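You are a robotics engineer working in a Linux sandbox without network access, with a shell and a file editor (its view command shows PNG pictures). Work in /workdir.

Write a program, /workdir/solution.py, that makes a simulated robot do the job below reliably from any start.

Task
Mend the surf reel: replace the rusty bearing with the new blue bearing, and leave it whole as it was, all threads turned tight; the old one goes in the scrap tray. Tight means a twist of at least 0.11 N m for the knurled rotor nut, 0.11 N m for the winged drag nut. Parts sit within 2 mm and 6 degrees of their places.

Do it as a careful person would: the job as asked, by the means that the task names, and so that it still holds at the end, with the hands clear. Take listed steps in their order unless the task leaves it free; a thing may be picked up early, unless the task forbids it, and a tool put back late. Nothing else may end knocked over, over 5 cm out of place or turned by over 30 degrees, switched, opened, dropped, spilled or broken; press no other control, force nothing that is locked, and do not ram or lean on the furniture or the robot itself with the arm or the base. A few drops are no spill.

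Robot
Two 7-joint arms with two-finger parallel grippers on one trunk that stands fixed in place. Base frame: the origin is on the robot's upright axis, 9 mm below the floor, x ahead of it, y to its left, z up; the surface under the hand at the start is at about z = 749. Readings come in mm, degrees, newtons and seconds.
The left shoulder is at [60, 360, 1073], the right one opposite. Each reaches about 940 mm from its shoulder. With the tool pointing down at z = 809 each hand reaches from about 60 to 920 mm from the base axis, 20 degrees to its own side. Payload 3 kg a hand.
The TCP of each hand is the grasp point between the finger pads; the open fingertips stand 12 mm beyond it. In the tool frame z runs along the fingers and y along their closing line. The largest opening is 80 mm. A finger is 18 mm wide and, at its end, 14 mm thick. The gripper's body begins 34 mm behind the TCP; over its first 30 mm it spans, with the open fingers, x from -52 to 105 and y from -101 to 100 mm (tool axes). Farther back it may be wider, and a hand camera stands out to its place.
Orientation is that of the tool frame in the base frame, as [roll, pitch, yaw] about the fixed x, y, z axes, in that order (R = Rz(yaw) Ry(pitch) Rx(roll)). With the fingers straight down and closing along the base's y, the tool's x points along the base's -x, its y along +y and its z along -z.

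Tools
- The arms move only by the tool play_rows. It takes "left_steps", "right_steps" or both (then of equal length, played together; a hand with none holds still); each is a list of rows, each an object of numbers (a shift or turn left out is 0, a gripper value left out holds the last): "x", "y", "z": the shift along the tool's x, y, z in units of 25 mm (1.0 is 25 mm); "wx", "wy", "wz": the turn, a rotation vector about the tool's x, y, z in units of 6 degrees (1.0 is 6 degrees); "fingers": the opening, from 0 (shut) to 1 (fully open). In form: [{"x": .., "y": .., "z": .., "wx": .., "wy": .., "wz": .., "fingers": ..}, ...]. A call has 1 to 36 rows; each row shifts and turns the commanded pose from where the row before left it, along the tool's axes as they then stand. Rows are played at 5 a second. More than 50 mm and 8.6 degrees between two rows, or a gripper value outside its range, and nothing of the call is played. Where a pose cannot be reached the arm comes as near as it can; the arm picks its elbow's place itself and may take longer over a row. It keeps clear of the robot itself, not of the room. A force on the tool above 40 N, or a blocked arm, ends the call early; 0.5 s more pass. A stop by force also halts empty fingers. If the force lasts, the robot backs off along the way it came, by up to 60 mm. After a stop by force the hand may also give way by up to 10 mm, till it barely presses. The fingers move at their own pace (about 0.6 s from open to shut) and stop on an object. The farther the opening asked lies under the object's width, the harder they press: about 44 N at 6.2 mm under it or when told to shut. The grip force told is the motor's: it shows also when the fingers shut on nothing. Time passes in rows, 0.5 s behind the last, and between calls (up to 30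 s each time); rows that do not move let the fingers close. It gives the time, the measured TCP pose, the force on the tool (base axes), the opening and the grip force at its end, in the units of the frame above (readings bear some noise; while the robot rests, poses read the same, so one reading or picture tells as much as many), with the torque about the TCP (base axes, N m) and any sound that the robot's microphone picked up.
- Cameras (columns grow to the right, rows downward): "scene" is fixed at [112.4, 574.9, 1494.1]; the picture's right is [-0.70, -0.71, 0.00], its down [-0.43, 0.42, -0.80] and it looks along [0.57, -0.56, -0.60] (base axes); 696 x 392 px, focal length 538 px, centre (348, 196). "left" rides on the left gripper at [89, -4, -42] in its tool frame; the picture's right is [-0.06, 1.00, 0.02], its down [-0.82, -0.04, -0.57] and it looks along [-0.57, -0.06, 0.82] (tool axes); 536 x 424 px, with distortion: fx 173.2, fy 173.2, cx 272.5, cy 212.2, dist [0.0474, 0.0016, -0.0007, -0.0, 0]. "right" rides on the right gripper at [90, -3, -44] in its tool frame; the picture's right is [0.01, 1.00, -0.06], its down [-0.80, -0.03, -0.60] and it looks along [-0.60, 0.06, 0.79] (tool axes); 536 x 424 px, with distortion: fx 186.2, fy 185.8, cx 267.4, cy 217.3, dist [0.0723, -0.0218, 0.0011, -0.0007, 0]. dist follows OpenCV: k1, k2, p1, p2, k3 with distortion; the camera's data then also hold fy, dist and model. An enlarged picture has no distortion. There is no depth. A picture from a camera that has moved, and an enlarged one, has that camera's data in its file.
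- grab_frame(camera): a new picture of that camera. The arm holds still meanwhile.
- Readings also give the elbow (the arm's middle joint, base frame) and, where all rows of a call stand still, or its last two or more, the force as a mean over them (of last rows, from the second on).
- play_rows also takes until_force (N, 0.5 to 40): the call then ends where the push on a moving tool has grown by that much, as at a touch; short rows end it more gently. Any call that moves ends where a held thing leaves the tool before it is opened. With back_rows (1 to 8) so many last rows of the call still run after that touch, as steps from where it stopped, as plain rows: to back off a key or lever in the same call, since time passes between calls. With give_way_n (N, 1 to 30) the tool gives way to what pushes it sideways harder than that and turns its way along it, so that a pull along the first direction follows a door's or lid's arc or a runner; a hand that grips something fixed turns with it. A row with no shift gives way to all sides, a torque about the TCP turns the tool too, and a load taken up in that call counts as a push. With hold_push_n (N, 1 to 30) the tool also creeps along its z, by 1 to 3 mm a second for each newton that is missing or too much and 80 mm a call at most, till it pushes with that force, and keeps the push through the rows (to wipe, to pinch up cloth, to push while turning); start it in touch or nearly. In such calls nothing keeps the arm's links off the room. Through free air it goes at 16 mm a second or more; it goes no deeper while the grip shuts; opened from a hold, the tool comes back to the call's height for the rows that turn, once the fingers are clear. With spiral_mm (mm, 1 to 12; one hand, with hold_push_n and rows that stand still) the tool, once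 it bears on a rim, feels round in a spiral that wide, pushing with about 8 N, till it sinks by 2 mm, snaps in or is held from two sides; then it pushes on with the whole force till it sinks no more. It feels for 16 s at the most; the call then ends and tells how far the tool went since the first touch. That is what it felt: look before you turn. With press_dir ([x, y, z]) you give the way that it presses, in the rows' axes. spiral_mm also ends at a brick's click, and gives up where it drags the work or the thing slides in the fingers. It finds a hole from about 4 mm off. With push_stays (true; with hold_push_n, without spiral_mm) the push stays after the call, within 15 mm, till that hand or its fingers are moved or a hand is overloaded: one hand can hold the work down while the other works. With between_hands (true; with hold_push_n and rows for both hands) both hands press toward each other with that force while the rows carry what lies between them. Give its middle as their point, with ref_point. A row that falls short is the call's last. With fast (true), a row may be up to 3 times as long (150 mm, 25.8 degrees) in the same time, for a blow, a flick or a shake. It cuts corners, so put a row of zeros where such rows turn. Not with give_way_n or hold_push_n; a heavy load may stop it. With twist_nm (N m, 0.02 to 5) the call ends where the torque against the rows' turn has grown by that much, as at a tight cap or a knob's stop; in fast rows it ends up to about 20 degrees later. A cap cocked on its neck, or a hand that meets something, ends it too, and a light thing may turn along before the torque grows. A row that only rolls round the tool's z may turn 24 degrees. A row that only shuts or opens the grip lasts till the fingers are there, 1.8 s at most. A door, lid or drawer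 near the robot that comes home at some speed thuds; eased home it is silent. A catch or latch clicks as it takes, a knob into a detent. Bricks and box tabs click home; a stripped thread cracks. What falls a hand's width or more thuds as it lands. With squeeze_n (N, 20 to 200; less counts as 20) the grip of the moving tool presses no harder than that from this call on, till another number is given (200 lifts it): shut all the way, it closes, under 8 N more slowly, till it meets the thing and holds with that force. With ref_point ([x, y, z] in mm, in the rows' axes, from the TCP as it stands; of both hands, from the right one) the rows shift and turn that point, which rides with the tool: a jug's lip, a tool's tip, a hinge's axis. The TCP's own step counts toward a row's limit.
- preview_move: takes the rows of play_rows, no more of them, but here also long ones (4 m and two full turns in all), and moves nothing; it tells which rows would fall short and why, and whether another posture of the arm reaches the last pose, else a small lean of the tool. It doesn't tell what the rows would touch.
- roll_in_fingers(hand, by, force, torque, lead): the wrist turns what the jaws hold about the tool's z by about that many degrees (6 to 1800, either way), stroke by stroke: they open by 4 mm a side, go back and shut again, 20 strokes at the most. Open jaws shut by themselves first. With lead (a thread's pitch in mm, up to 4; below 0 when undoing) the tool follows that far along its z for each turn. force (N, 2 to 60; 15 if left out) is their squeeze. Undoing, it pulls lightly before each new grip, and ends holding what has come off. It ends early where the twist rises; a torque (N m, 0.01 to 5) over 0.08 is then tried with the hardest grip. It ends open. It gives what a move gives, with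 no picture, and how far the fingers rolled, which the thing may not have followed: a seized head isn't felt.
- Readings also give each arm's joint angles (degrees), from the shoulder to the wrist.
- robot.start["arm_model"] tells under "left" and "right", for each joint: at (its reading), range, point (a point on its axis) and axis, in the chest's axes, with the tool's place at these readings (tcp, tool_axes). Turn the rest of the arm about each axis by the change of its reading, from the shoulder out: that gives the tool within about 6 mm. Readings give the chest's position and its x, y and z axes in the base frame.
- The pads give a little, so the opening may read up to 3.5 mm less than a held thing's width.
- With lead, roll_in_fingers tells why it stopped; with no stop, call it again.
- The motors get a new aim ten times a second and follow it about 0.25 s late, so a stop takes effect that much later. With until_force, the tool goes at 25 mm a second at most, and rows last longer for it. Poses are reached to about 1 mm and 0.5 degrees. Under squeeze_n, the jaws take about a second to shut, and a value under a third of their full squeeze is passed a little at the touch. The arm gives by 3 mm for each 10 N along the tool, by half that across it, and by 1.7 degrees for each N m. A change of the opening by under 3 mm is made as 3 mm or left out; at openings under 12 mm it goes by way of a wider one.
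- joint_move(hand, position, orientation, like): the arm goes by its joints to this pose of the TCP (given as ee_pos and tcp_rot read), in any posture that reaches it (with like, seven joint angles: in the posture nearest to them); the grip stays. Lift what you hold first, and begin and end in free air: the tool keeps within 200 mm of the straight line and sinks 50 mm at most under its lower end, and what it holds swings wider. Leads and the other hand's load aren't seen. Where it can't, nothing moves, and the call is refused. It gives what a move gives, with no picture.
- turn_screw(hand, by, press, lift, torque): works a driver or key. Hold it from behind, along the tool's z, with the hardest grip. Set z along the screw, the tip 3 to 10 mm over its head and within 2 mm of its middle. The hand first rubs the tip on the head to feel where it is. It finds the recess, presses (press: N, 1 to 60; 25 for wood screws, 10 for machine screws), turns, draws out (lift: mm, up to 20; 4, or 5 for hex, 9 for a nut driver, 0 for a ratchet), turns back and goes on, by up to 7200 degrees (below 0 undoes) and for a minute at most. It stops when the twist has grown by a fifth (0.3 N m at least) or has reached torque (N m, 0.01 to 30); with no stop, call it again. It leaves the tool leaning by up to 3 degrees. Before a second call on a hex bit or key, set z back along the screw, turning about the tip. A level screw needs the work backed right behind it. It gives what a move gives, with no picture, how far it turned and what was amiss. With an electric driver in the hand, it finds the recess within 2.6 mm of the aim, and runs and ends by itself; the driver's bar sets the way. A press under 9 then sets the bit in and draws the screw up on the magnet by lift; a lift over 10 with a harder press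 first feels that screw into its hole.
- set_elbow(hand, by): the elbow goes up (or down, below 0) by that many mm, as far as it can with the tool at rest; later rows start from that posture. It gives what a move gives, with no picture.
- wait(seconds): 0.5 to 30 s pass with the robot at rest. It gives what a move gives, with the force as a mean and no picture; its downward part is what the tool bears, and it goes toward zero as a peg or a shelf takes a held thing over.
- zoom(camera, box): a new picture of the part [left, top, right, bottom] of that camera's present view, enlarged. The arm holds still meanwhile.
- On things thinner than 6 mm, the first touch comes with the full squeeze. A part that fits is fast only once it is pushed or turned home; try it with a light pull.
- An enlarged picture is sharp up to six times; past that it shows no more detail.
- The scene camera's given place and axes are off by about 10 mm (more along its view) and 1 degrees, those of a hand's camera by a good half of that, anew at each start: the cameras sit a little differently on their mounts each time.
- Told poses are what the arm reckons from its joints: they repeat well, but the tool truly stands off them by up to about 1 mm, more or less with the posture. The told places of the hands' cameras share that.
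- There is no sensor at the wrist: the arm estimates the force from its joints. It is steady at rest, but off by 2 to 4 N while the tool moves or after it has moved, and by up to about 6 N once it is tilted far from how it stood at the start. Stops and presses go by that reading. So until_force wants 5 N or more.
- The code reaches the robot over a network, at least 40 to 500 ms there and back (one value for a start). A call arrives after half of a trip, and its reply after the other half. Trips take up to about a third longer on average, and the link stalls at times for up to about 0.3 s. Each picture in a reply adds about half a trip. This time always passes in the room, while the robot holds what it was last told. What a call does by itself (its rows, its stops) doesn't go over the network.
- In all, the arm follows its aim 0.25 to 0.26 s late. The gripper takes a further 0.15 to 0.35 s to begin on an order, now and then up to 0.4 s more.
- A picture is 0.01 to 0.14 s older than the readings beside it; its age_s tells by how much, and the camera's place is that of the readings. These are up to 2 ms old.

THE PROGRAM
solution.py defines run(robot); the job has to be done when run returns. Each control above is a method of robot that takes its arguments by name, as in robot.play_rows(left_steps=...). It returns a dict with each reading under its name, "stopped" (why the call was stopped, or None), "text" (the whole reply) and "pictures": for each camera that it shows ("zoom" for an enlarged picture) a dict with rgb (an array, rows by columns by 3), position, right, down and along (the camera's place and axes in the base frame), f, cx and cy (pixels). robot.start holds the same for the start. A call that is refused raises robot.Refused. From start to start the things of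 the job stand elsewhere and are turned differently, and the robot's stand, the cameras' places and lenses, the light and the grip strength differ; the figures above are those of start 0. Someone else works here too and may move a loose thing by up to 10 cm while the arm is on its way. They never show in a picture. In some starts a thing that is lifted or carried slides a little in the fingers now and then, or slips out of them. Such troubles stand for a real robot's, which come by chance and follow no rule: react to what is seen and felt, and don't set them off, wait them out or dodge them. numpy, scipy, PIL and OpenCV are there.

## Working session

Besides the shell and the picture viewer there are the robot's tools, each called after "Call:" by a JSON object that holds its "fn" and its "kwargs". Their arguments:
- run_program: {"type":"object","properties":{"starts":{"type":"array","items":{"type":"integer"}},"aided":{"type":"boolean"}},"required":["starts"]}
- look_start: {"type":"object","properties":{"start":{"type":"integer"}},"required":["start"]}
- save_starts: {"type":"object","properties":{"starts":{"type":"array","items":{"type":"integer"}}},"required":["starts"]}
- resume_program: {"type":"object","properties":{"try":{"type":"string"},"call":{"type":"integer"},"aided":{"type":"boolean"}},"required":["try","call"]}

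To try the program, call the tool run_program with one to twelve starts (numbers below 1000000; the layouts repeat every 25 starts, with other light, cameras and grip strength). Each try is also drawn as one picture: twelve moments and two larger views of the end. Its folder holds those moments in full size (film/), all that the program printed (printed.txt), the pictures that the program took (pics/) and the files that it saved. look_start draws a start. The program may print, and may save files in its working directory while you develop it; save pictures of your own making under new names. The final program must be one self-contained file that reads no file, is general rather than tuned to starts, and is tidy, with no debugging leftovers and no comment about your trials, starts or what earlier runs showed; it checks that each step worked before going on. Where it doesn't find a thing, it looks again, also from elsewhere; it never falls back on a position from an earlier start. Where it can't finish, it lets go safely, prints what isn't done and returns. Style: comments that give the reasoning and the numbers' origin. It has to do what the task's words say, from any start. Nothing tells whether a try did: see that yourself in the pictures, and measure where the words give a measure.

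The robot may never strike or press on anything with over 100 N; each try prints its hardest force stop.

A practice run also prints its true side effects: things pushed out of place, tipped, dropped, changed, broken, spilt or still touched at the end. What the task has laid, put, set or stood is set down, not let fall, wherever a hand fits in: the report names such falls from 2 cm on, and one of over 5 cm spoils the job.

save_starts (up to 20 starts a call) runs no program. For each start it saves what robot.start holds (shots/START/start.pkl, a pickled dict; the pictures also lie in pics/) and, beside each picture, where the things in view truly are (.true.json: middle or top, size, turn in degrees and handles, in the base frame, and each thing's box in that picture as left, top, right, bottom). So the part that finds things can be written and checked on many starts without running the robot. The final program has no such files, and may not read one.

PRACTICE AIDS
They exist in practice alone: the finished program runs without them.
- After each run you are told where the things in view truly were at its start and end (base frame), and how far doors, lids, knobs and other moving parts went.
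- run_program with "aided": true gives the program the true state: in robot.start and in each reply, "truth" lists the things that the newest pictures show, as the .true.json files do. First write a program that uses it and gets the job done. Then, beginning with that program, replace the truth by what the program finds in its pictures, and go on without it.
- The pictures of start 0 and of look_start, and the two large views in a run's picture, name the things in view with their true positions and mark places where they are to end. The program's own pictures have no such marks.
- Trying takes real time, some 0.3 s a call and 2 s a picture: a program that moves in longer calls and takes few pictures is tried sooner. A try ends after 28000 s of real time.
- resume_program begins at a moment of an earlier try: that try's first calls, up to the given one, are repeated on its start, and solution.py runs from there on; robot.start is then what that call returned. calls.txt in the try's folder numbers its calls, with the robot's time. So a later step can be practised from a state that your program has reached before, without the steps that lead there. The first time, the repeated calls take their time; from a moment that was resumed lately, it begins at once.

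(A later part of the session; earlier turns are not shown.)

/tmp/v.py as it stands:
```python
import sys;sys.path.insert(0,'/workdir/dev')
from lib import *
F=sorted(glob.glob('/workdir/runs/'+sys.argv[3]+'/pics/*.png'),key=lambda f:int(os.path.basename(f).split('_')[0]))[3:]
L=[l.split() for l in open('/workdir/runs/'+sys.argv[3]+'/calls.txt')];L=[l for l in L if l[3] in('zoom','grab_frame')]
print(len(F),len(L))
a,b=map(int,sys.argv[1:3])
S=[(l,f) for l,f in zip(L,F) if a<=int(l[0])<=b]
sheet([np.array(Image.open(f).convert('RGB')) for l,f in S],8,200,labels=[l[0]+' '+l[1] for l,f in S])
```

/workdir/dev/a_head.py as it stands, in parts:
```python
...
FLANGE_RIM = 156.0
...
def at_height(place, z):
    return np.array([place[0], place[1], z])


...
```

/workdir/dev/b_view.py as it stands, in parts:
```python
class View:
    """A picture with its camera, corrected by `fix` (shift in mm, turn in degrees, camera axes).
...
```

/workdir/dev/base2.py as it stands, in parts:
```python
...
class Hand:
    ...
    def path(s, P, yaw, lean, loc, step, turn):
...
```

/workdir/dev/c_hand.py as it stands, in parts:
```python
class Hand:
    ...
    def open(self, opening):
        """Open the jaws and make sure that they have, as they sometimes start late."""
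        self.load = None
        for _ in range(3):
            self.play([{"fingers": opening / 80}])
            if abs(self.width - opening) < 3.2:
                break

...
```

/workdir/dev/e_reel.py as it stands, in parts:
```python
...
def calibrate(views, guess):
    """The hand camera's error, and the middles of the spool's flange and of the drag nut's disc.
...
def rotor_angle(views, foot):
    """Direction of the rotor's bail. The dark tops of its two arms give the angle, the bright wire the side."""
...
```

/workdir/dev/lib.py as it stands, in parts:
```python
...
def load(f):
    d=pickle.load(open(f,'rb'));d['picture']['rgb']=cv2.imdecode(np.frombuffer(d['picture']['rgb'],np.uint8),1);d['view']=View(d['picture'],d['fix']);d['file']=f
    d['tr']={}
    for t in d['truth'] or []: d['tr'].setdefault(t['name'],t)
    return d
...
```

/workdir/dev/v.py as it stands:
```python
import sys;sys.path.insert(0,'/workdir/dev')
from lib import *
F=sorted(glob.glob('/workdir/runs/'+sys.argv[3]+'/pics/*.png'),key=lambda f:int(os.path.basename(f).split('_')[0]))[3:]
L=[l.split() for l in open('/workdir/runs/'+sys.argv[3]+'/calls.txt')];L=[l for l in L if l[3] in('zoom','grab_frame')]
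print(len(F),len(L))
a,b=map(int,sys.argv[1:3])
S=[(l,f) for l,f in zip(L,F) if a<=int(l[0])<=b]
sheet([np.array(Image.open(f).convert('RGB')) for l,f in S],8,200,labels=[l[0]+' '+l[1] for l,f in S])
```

View /workdir/runs/116_start515/film.png

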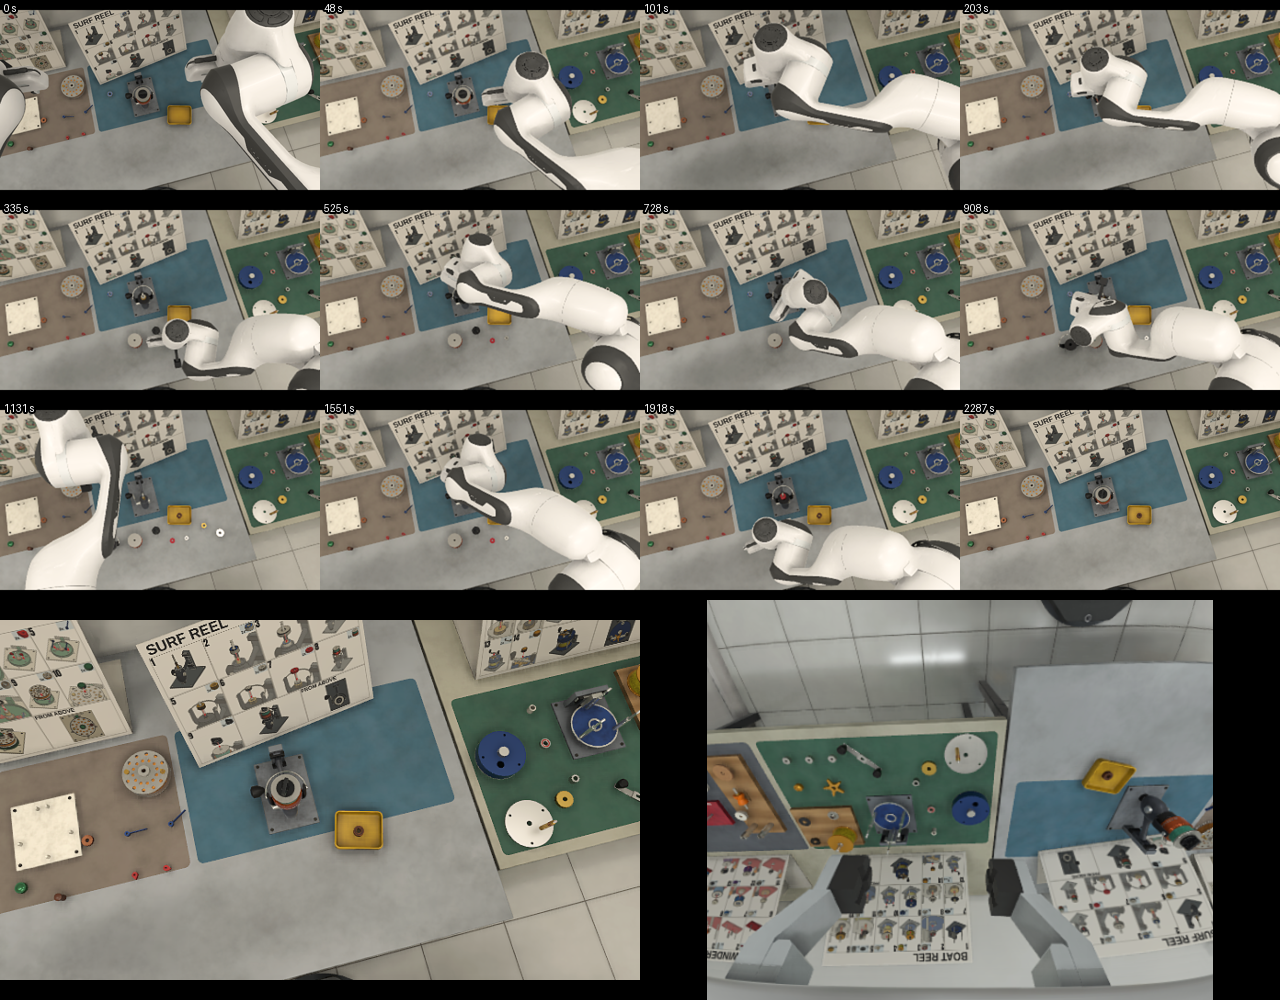

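View /workdir/runs/116_start517/film.png

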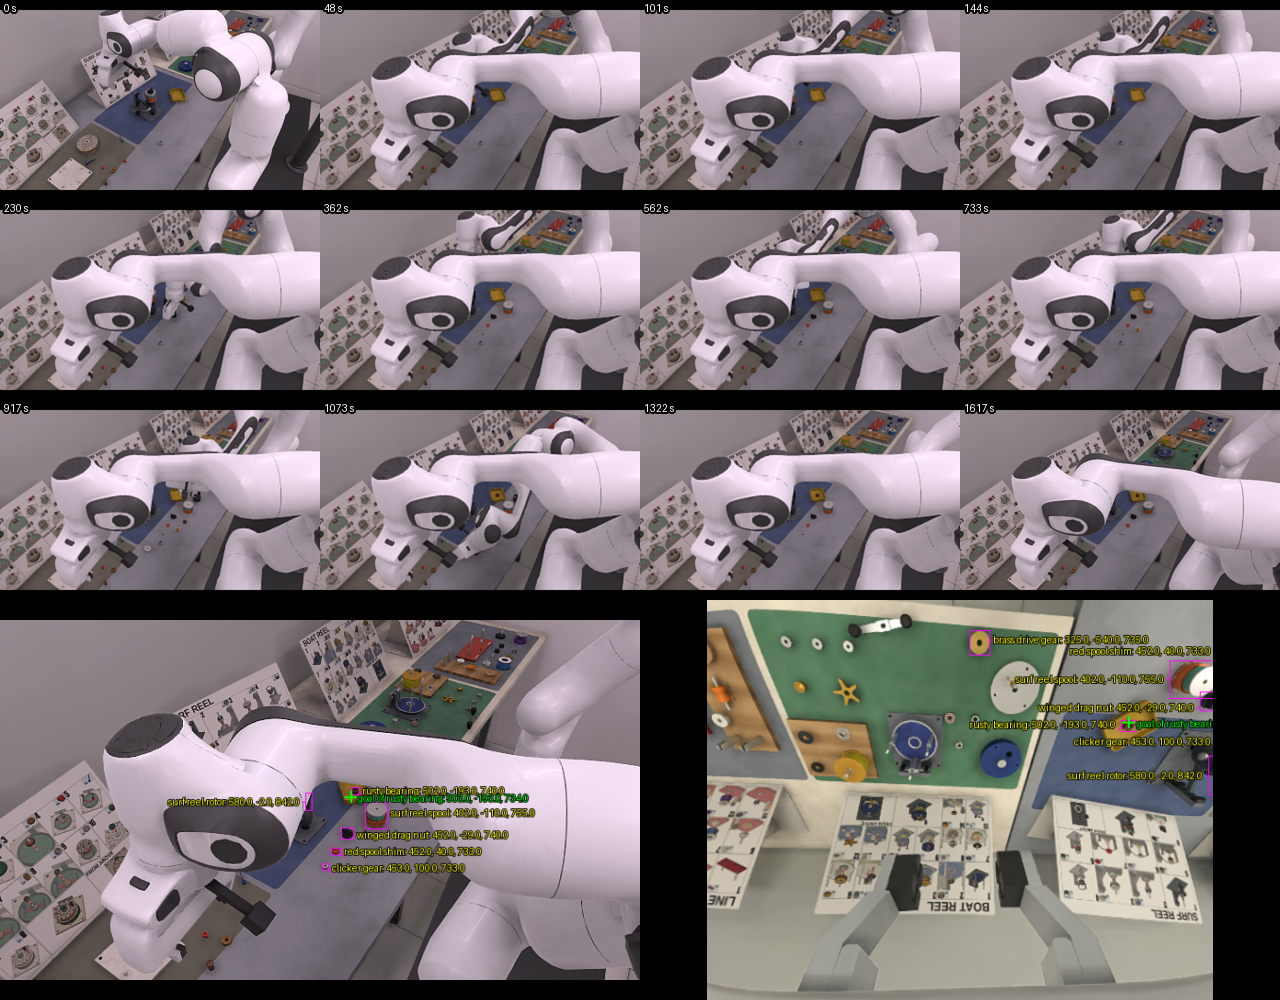

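```bash
cd /workdir; tail -22 runs/116_start515/calls.txt | tr '\n' ';'; echo; grep -nE "zoom|grab|joint" runs/116_start517/calls.txt | awk '$2>950 && $2<1300' | cut -d: -f2 | tr '\n' ';'
```

```text
1113 2262.8 s zoom;1114 2265.1 s play_rows;1115 2266.1 s play_rows;1116 2266.3 s zoom;1117 2267.6 s play_rows;1118 2268.6 s play_rows;1119 2268.7 s zoom;1120 2270.1 s play_rows;1121 2271.1 s play_rows;1122 2271.2 s zoom;1123 2273.5 s play_rows;1124 2274.6 s play_rows;1125 2274.7 s zoom;1126 2277.2 s play_rows;1127 2278.2 s play_rows;1128 2278.3 s zoom;1129 2280.0 s play_rows;1130 2281.1 s play_rows;1131 2281.2 s grab_frame;1132 2282.3 s play_rows;1133 2283.3 s play_rows;1134 2286.7 s play_rows;
468 957.9 s zoom;471 961.5 s zoom;474 968.9 s grab_frame;477 972.5 s zoom;480 976.1 s zoom;521 1052.2 s zoom;524 1055.9 s zoom;545 1103.5 s zoom;548 1107.1 s zoom;562 1142.6 s joint_move;571 1160.7 s zoom;574 1164.2 s zoom;600 1211.6 s zoom;603 1215.2 s zoom;606 1219.0 s grab_frame;609 1221.8 s zoom;612 1231.1 s zoom;615 1239.3 s zoom;618 1247.2 s zoom;621 1256.4 s zoom;624 1265.8 s zoom;627 1273.5 s zoom;630 1277.1 s zoom;633 1284.7 s zoom;636 1292.6 s zoom;
```

```bash
cd /workdir; sed -n 574,600p runs/116_start517/calls.txt | tr '\n' ';'; echo; grep -hE "^[VFRL] " runs/10[1-9]_*/printed.txt runs/110_*/printed.txt | sort | cut -c1-100; python3 dev/v.py 571 660 116_start517
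```

```text
574 1164.2 s zoom;575 1171.2 s play_rows;576 1172.4 s play_rows;577 1180.2 s play_rows;578 1181.0 s play_rows;579 1181.9 s play_rows;580 1182.7 s play_rows;581 1183.5 s play_rows;582 1184.7 s play_rows;583 1185.5 s play_rows;584 1186.3 s play_rows;585 1187.1 s play_rows;586 1188.0 s play_rows;587 1189.4 s play_rows;588 1190.6 s play_rows;589 1197.0 s play_rows;590 1198.2 s play_rows;591 1199.2 s play_rows;592 1200.0 s play_rows;593 1203.4 s play_rows;594 1204.2 s play_rows;595 1205.4 s play_rows;596 1206.6 s play_rows;597 1207.8 s play_rows;598 1210.5 s play_rows;599 1211.5 s play_rows;600 1211.6 s zoom;
F rotor nut [-105.    9.  190.] [-91. 123.  10.] 90 d=114
F rotor nut [-30.   3. 190.] [-45.   2.  15.] 88 d=15
F rotor nut [-30.  -1. 190.] LOST [  69. 2065.   12.]
F rotor nut [-45.  -4. 190.] [-292. -214.    8.] 90 d=325
F rusty bearing [-60.  -1. 190.] [-40.  -2.  11.] 0 d=20
F rusty bearing [-60.  -5. 190.] [-255.  -25.    3.] 0 d=197
F spool [-15.  -0. 190.] LOST None
F spool [-30.   3. 190.] [-211.   39.   24.] 180 d=185
F spool [-45.  -4. 190.] [-230.  413.   27.] 93 d=456
F spool [-75.   7. 190.] LOST [166. 215.  18.]
L retainer [ -0.  15. 190.] [-35.  18.  10.] 0 d=35
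L rotor nut [  3.  30. 190.] [ -4.  12. 116.] 90 d=19
L rotor nut [  8.  90. 190.] [ 2. 71. 10.] 90 d=20
L rotor nut [  9. 105. 190.] LOST None
L rusty bearing [  0.   0. 190.] [  0.   0. 146.] 19 d=1
L spool [  9. 105. 190.] [213. 161.  28.] 93 d=211
R clicker gear [  6. -75. 190.] [ -1. -72.   4.] 30 d=8
R rusty bearing [ -1. -15. 190.] [ -1. -17. 111.] 0 d=2
R shim [  6. -75. 190.] [ 12. -67.   0.] 0 d=10
R spool [ -1. -15. 190.] LOST None
R spool [ -3. -30. 190.] [ -41. -200.   32.] 93 d=175
R spool [ -4. -45. 190.] [  65. -356.   28.] 93 d=319
V rotor nut [-110.  220.   81.] [-71. 219.   6.] 180 d=39
V rusty bearing [  50. -126.   81.] [-139.  -13.  349.] 0 d=221
V spool [  50. -126.   66.] [ 11. -83.  25.] 6 d=59
V spool [  50. -126.  128.] [-140.  -12.  333.] 0 d=222
V spool [-110.  220.  128.] [-108.  221.   24.] 0 d=2
V spool [-110.  220.  143.] [-110.  220.   24.] 0 d=0
V spool [-130.  170.  112.] [-114.  166.   24.] 0 d=17
V spool [-130.  170.  159.] [-116.  191.   24.] 180 d=26
V spool [-130.  170.  159.] [-96. 198.  28.] 93 d=45
V spool [-130.  170.  190.] [-130.  168.   24.] 0 d=2
100 100
```

View /workdir/pics/m.png

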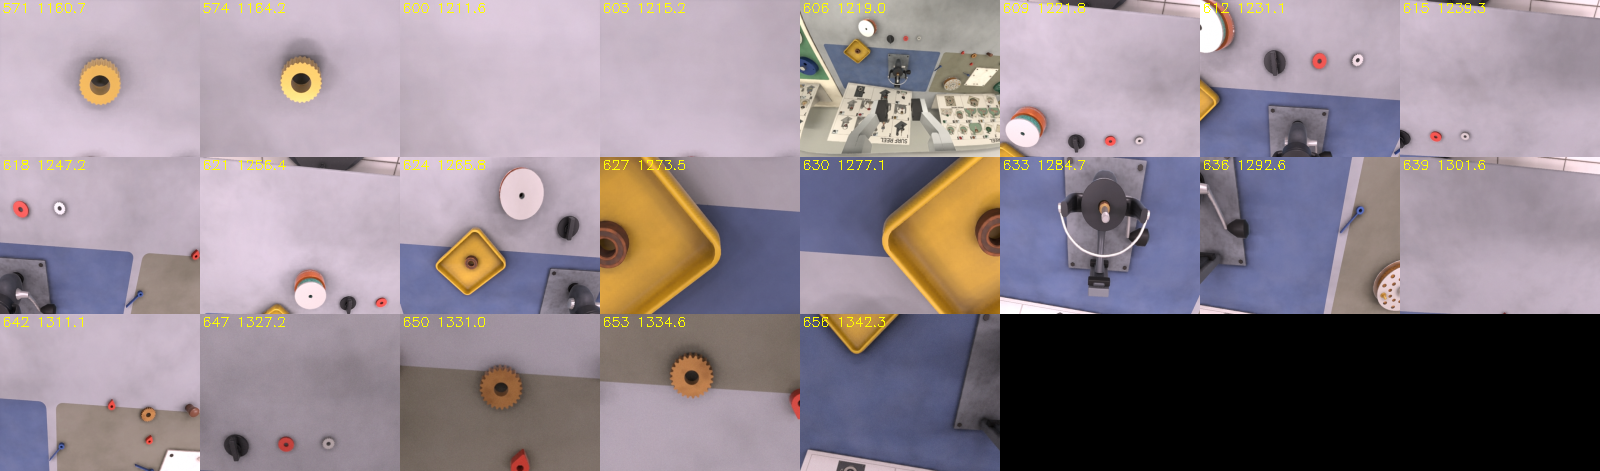

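```bash
cd /workdir; md5sum solution.py dev/old/solution_116.py runs/116_start523/solution.py; cat > solution.py <<'E'
def run(robot):
    seen = {}
    for camera in ("scene", "left", "right"):
        for thing in robot.grab_frame(camera=camera).get("truth") or []:
            seen.setdefault(thing["name"], thing)
    for name, thing in seen.items():
        print(name, thing.get("centre") or thing.get("top"), thing.get("yaw"), thing.get("tilt"))
E
```

```text
6d89d06584eb6f88dff803383969f71b  solution.py
6d89d06584eb6f88dff803383969f71b  dev/old/solution_116.py
6d89d06584eb6f88dff803383969f71b  runs/116_start523/solution.py
```

Call:
{"fn": "resume_program", "kwargs": {"try": "116_start515", "call": 1134, "aided": true}}

```text
start 515: the program ran to its end; ended at 2287 s after 3 calls; force stops 0; side effects: none; picture: runs/117_start515/film.png
truly, at the start (base frame, mm): blue bearing middle [709.0, 124.0, 738.0], turned 76.0 degrees; surf reel rotor middle [650.0, -18.0, 845.0], turned -85.0 degrees; surf reel spool middle [642.0, -19.0, 865.0], turned -85.0 degrees; winged drag nut middle [642.0, -19.0, 899.0], turned -85.0 degrees; scrap tray top [571.0, -155.0, 737.0], turned -100.0 degrees; pawl spring middle [638.0, 308.0, 737.0], turned 173.0 degrees; red pawl middle [549.0, 316.0, 737.0], turned 8.0 degrees; red pawl middle [554.0, 250.0, 737.0], turned 73.0 degrees; pawl spring middle [658.0, 221.0, 737.0], turned -141.0 degrees; scrap tray middle [571.0, -155.0, 744.0], turned -100.0 degrees; fly reel spool middle [763.0, 275.0, 753.0], turned -98.0 degrees; bronze click wheel middle [638.0, 410.0, 736.0], turned -123.0 degrees
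truly, at the end (base frame, mm):
```

```bash
cd /workdir; cat > solution.py <<'E'
def run(robot):
    seen = {}
    for rows in ([{"x": -0.8, "y": 1.6}] * 10, [{"y": 1.0, "z": 1.0}] * 5, [{"x": -0.5, "y": 0.3}] * 5):
        robot.play_rows(right_steps=rows + [{}, {}])
        for camera in ("scene", "right"):
            for thing in robot.grab_frame(camera=camera).get("truth") or []:
                seen.setdefault(thing["name"], thing)
    for name, thing in seen.items():
        print(name, thing.get("centre") or thing.get("top"), thing.get("yaw"), thing.get("tilt"))
E
```

```text
(no output)
```

Call:
{"fn": "resume_program", "kwargs": {"try": "116_start515", "call": 1134, "aided": true}}

```text
start 515: the program ran to its end; ended at 2295 s after 9 calls; force stops 0; side effects: none; picture: runs/118_start515/film.png
truly, at the start (base frame, mm): blue bearing middle [709.0, 124.0, 738.0], turned 76.0 degrees; surf reel rotor middle [650.0, -18.0, 845.0], turned -85.0 degrees; surf reel spool middle [642.0, -19.0, 865.0], turned -85.0 degrees; winged drag nut middle [642.0, -19.0, 899.0], turned -85.0 degrees; scrap tray top [571.0, -155.0, 737.0], turned -100.0 degrees; pawl spring middle [638.0, 308.0, 737.0], turned 173.0 degrees; red pawl middle [549.0, 316.0, 737.0], turned 8.0 degrees; red pawl middle [554.0, 250.0, 737.0], turned 73.0 degrees; pawl spring middle [658.0, 221.0, 737.0], turned -141.0 degrees; scrap tray middle [571.0, -155.0, 744.0], turned -100.0 degrees; fly reel spool middle [763.0, 275.0, 753.0], turned -98.0 degrees; bronze click wheel middle [638.0, 410.0, 736.0], turned -123.0 degrees
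truly, at the end (base frame, mm):
```

```bash
cd /workdir; cp dev/old/solution_116.py solution.py; md5sum solution.py runs/116_start523/solution.py; python3 -m py_compile solution.py; grep -nE "open\(['\"]|pickle|truth|print\(|^import|^from" solution.py
```

```text
6d89d06584eb6f88dff803383969f71b  solution.py
6d89d06584eb6f88dff803383969f71b  runs/116_start523/solution.py
11:import math
12:from contextlib import suppress
13:from dataclasses import dataclass, replace
14:from itertools import product
16:import cv2
17:import numpy as np
18:from scipy.optimize import least_squares
19:from scipy.spatial.transform import Rotation
1577:                print(f"Couldn't {name}: {trouble}.")
1600:    print("Not done: " + "; ".join(undone) + "." if undone else "The reel is mended.")
```

```bash
cd /workdir; cat > dev/t_515.py <<'E'
import sys;sys.path.insert(0,'/workdir/dev')
from lib import *
def jview(f):
    d=json.load(open(f[:-4]+'.json'));d['rgb']=np.array(Image.open(f).convert('RGB'));return View(d)
F=sorted(glob.glob('/workdir/runs/116_start515/pics/*_zoom.png'),key=lambda f:int(os.path.basename(f).split('_')[0]))
for name,S in (('before',F[:6]),('after',F[-8:-2])):
    V=[jview(f) for f in S];fix,fl,nut,mis=calibrate(V,np.array([642,-19,889.]))
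    print(name,'flange',fl,'drag nut',nut,'misfit %.2f'%mis,'rotor',rotor_angle(V,at_height(nut,fl[2]-FLANGE_RIM+84)))
E
python3 dev/t_515.py; python3 dev/v.py 440 1134 116_start515
```

```text
before flange [641.17 -18.5  889.3 ] drag nut [641.06 -18.59 894.43] misfit 0.07 rotor 5.5
after flange [641.59 -18.94 889.22] drag nut [641.28 -18.66 894.12] misfit 0.05 rotor 5.5
104 104
```

View /workdir/pics/m.png

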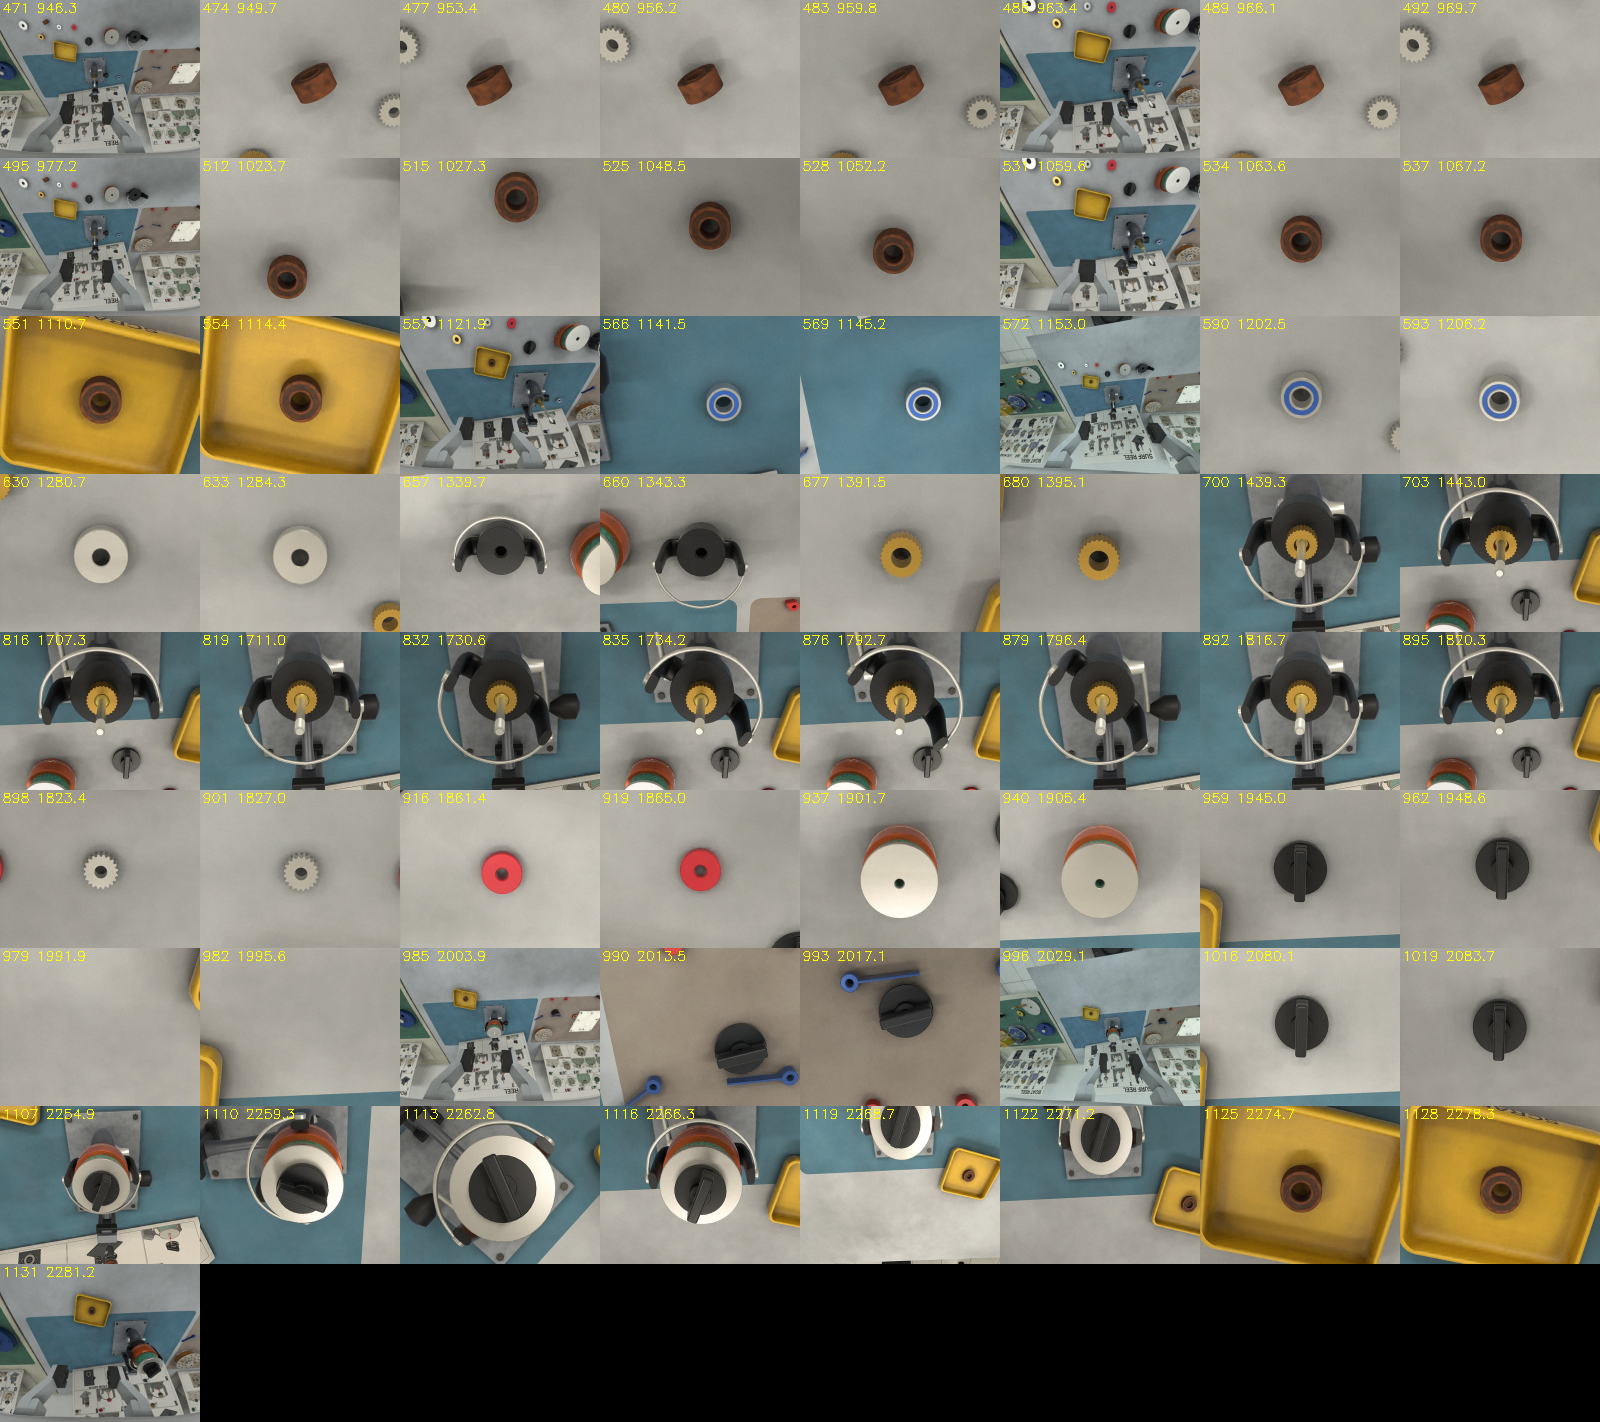

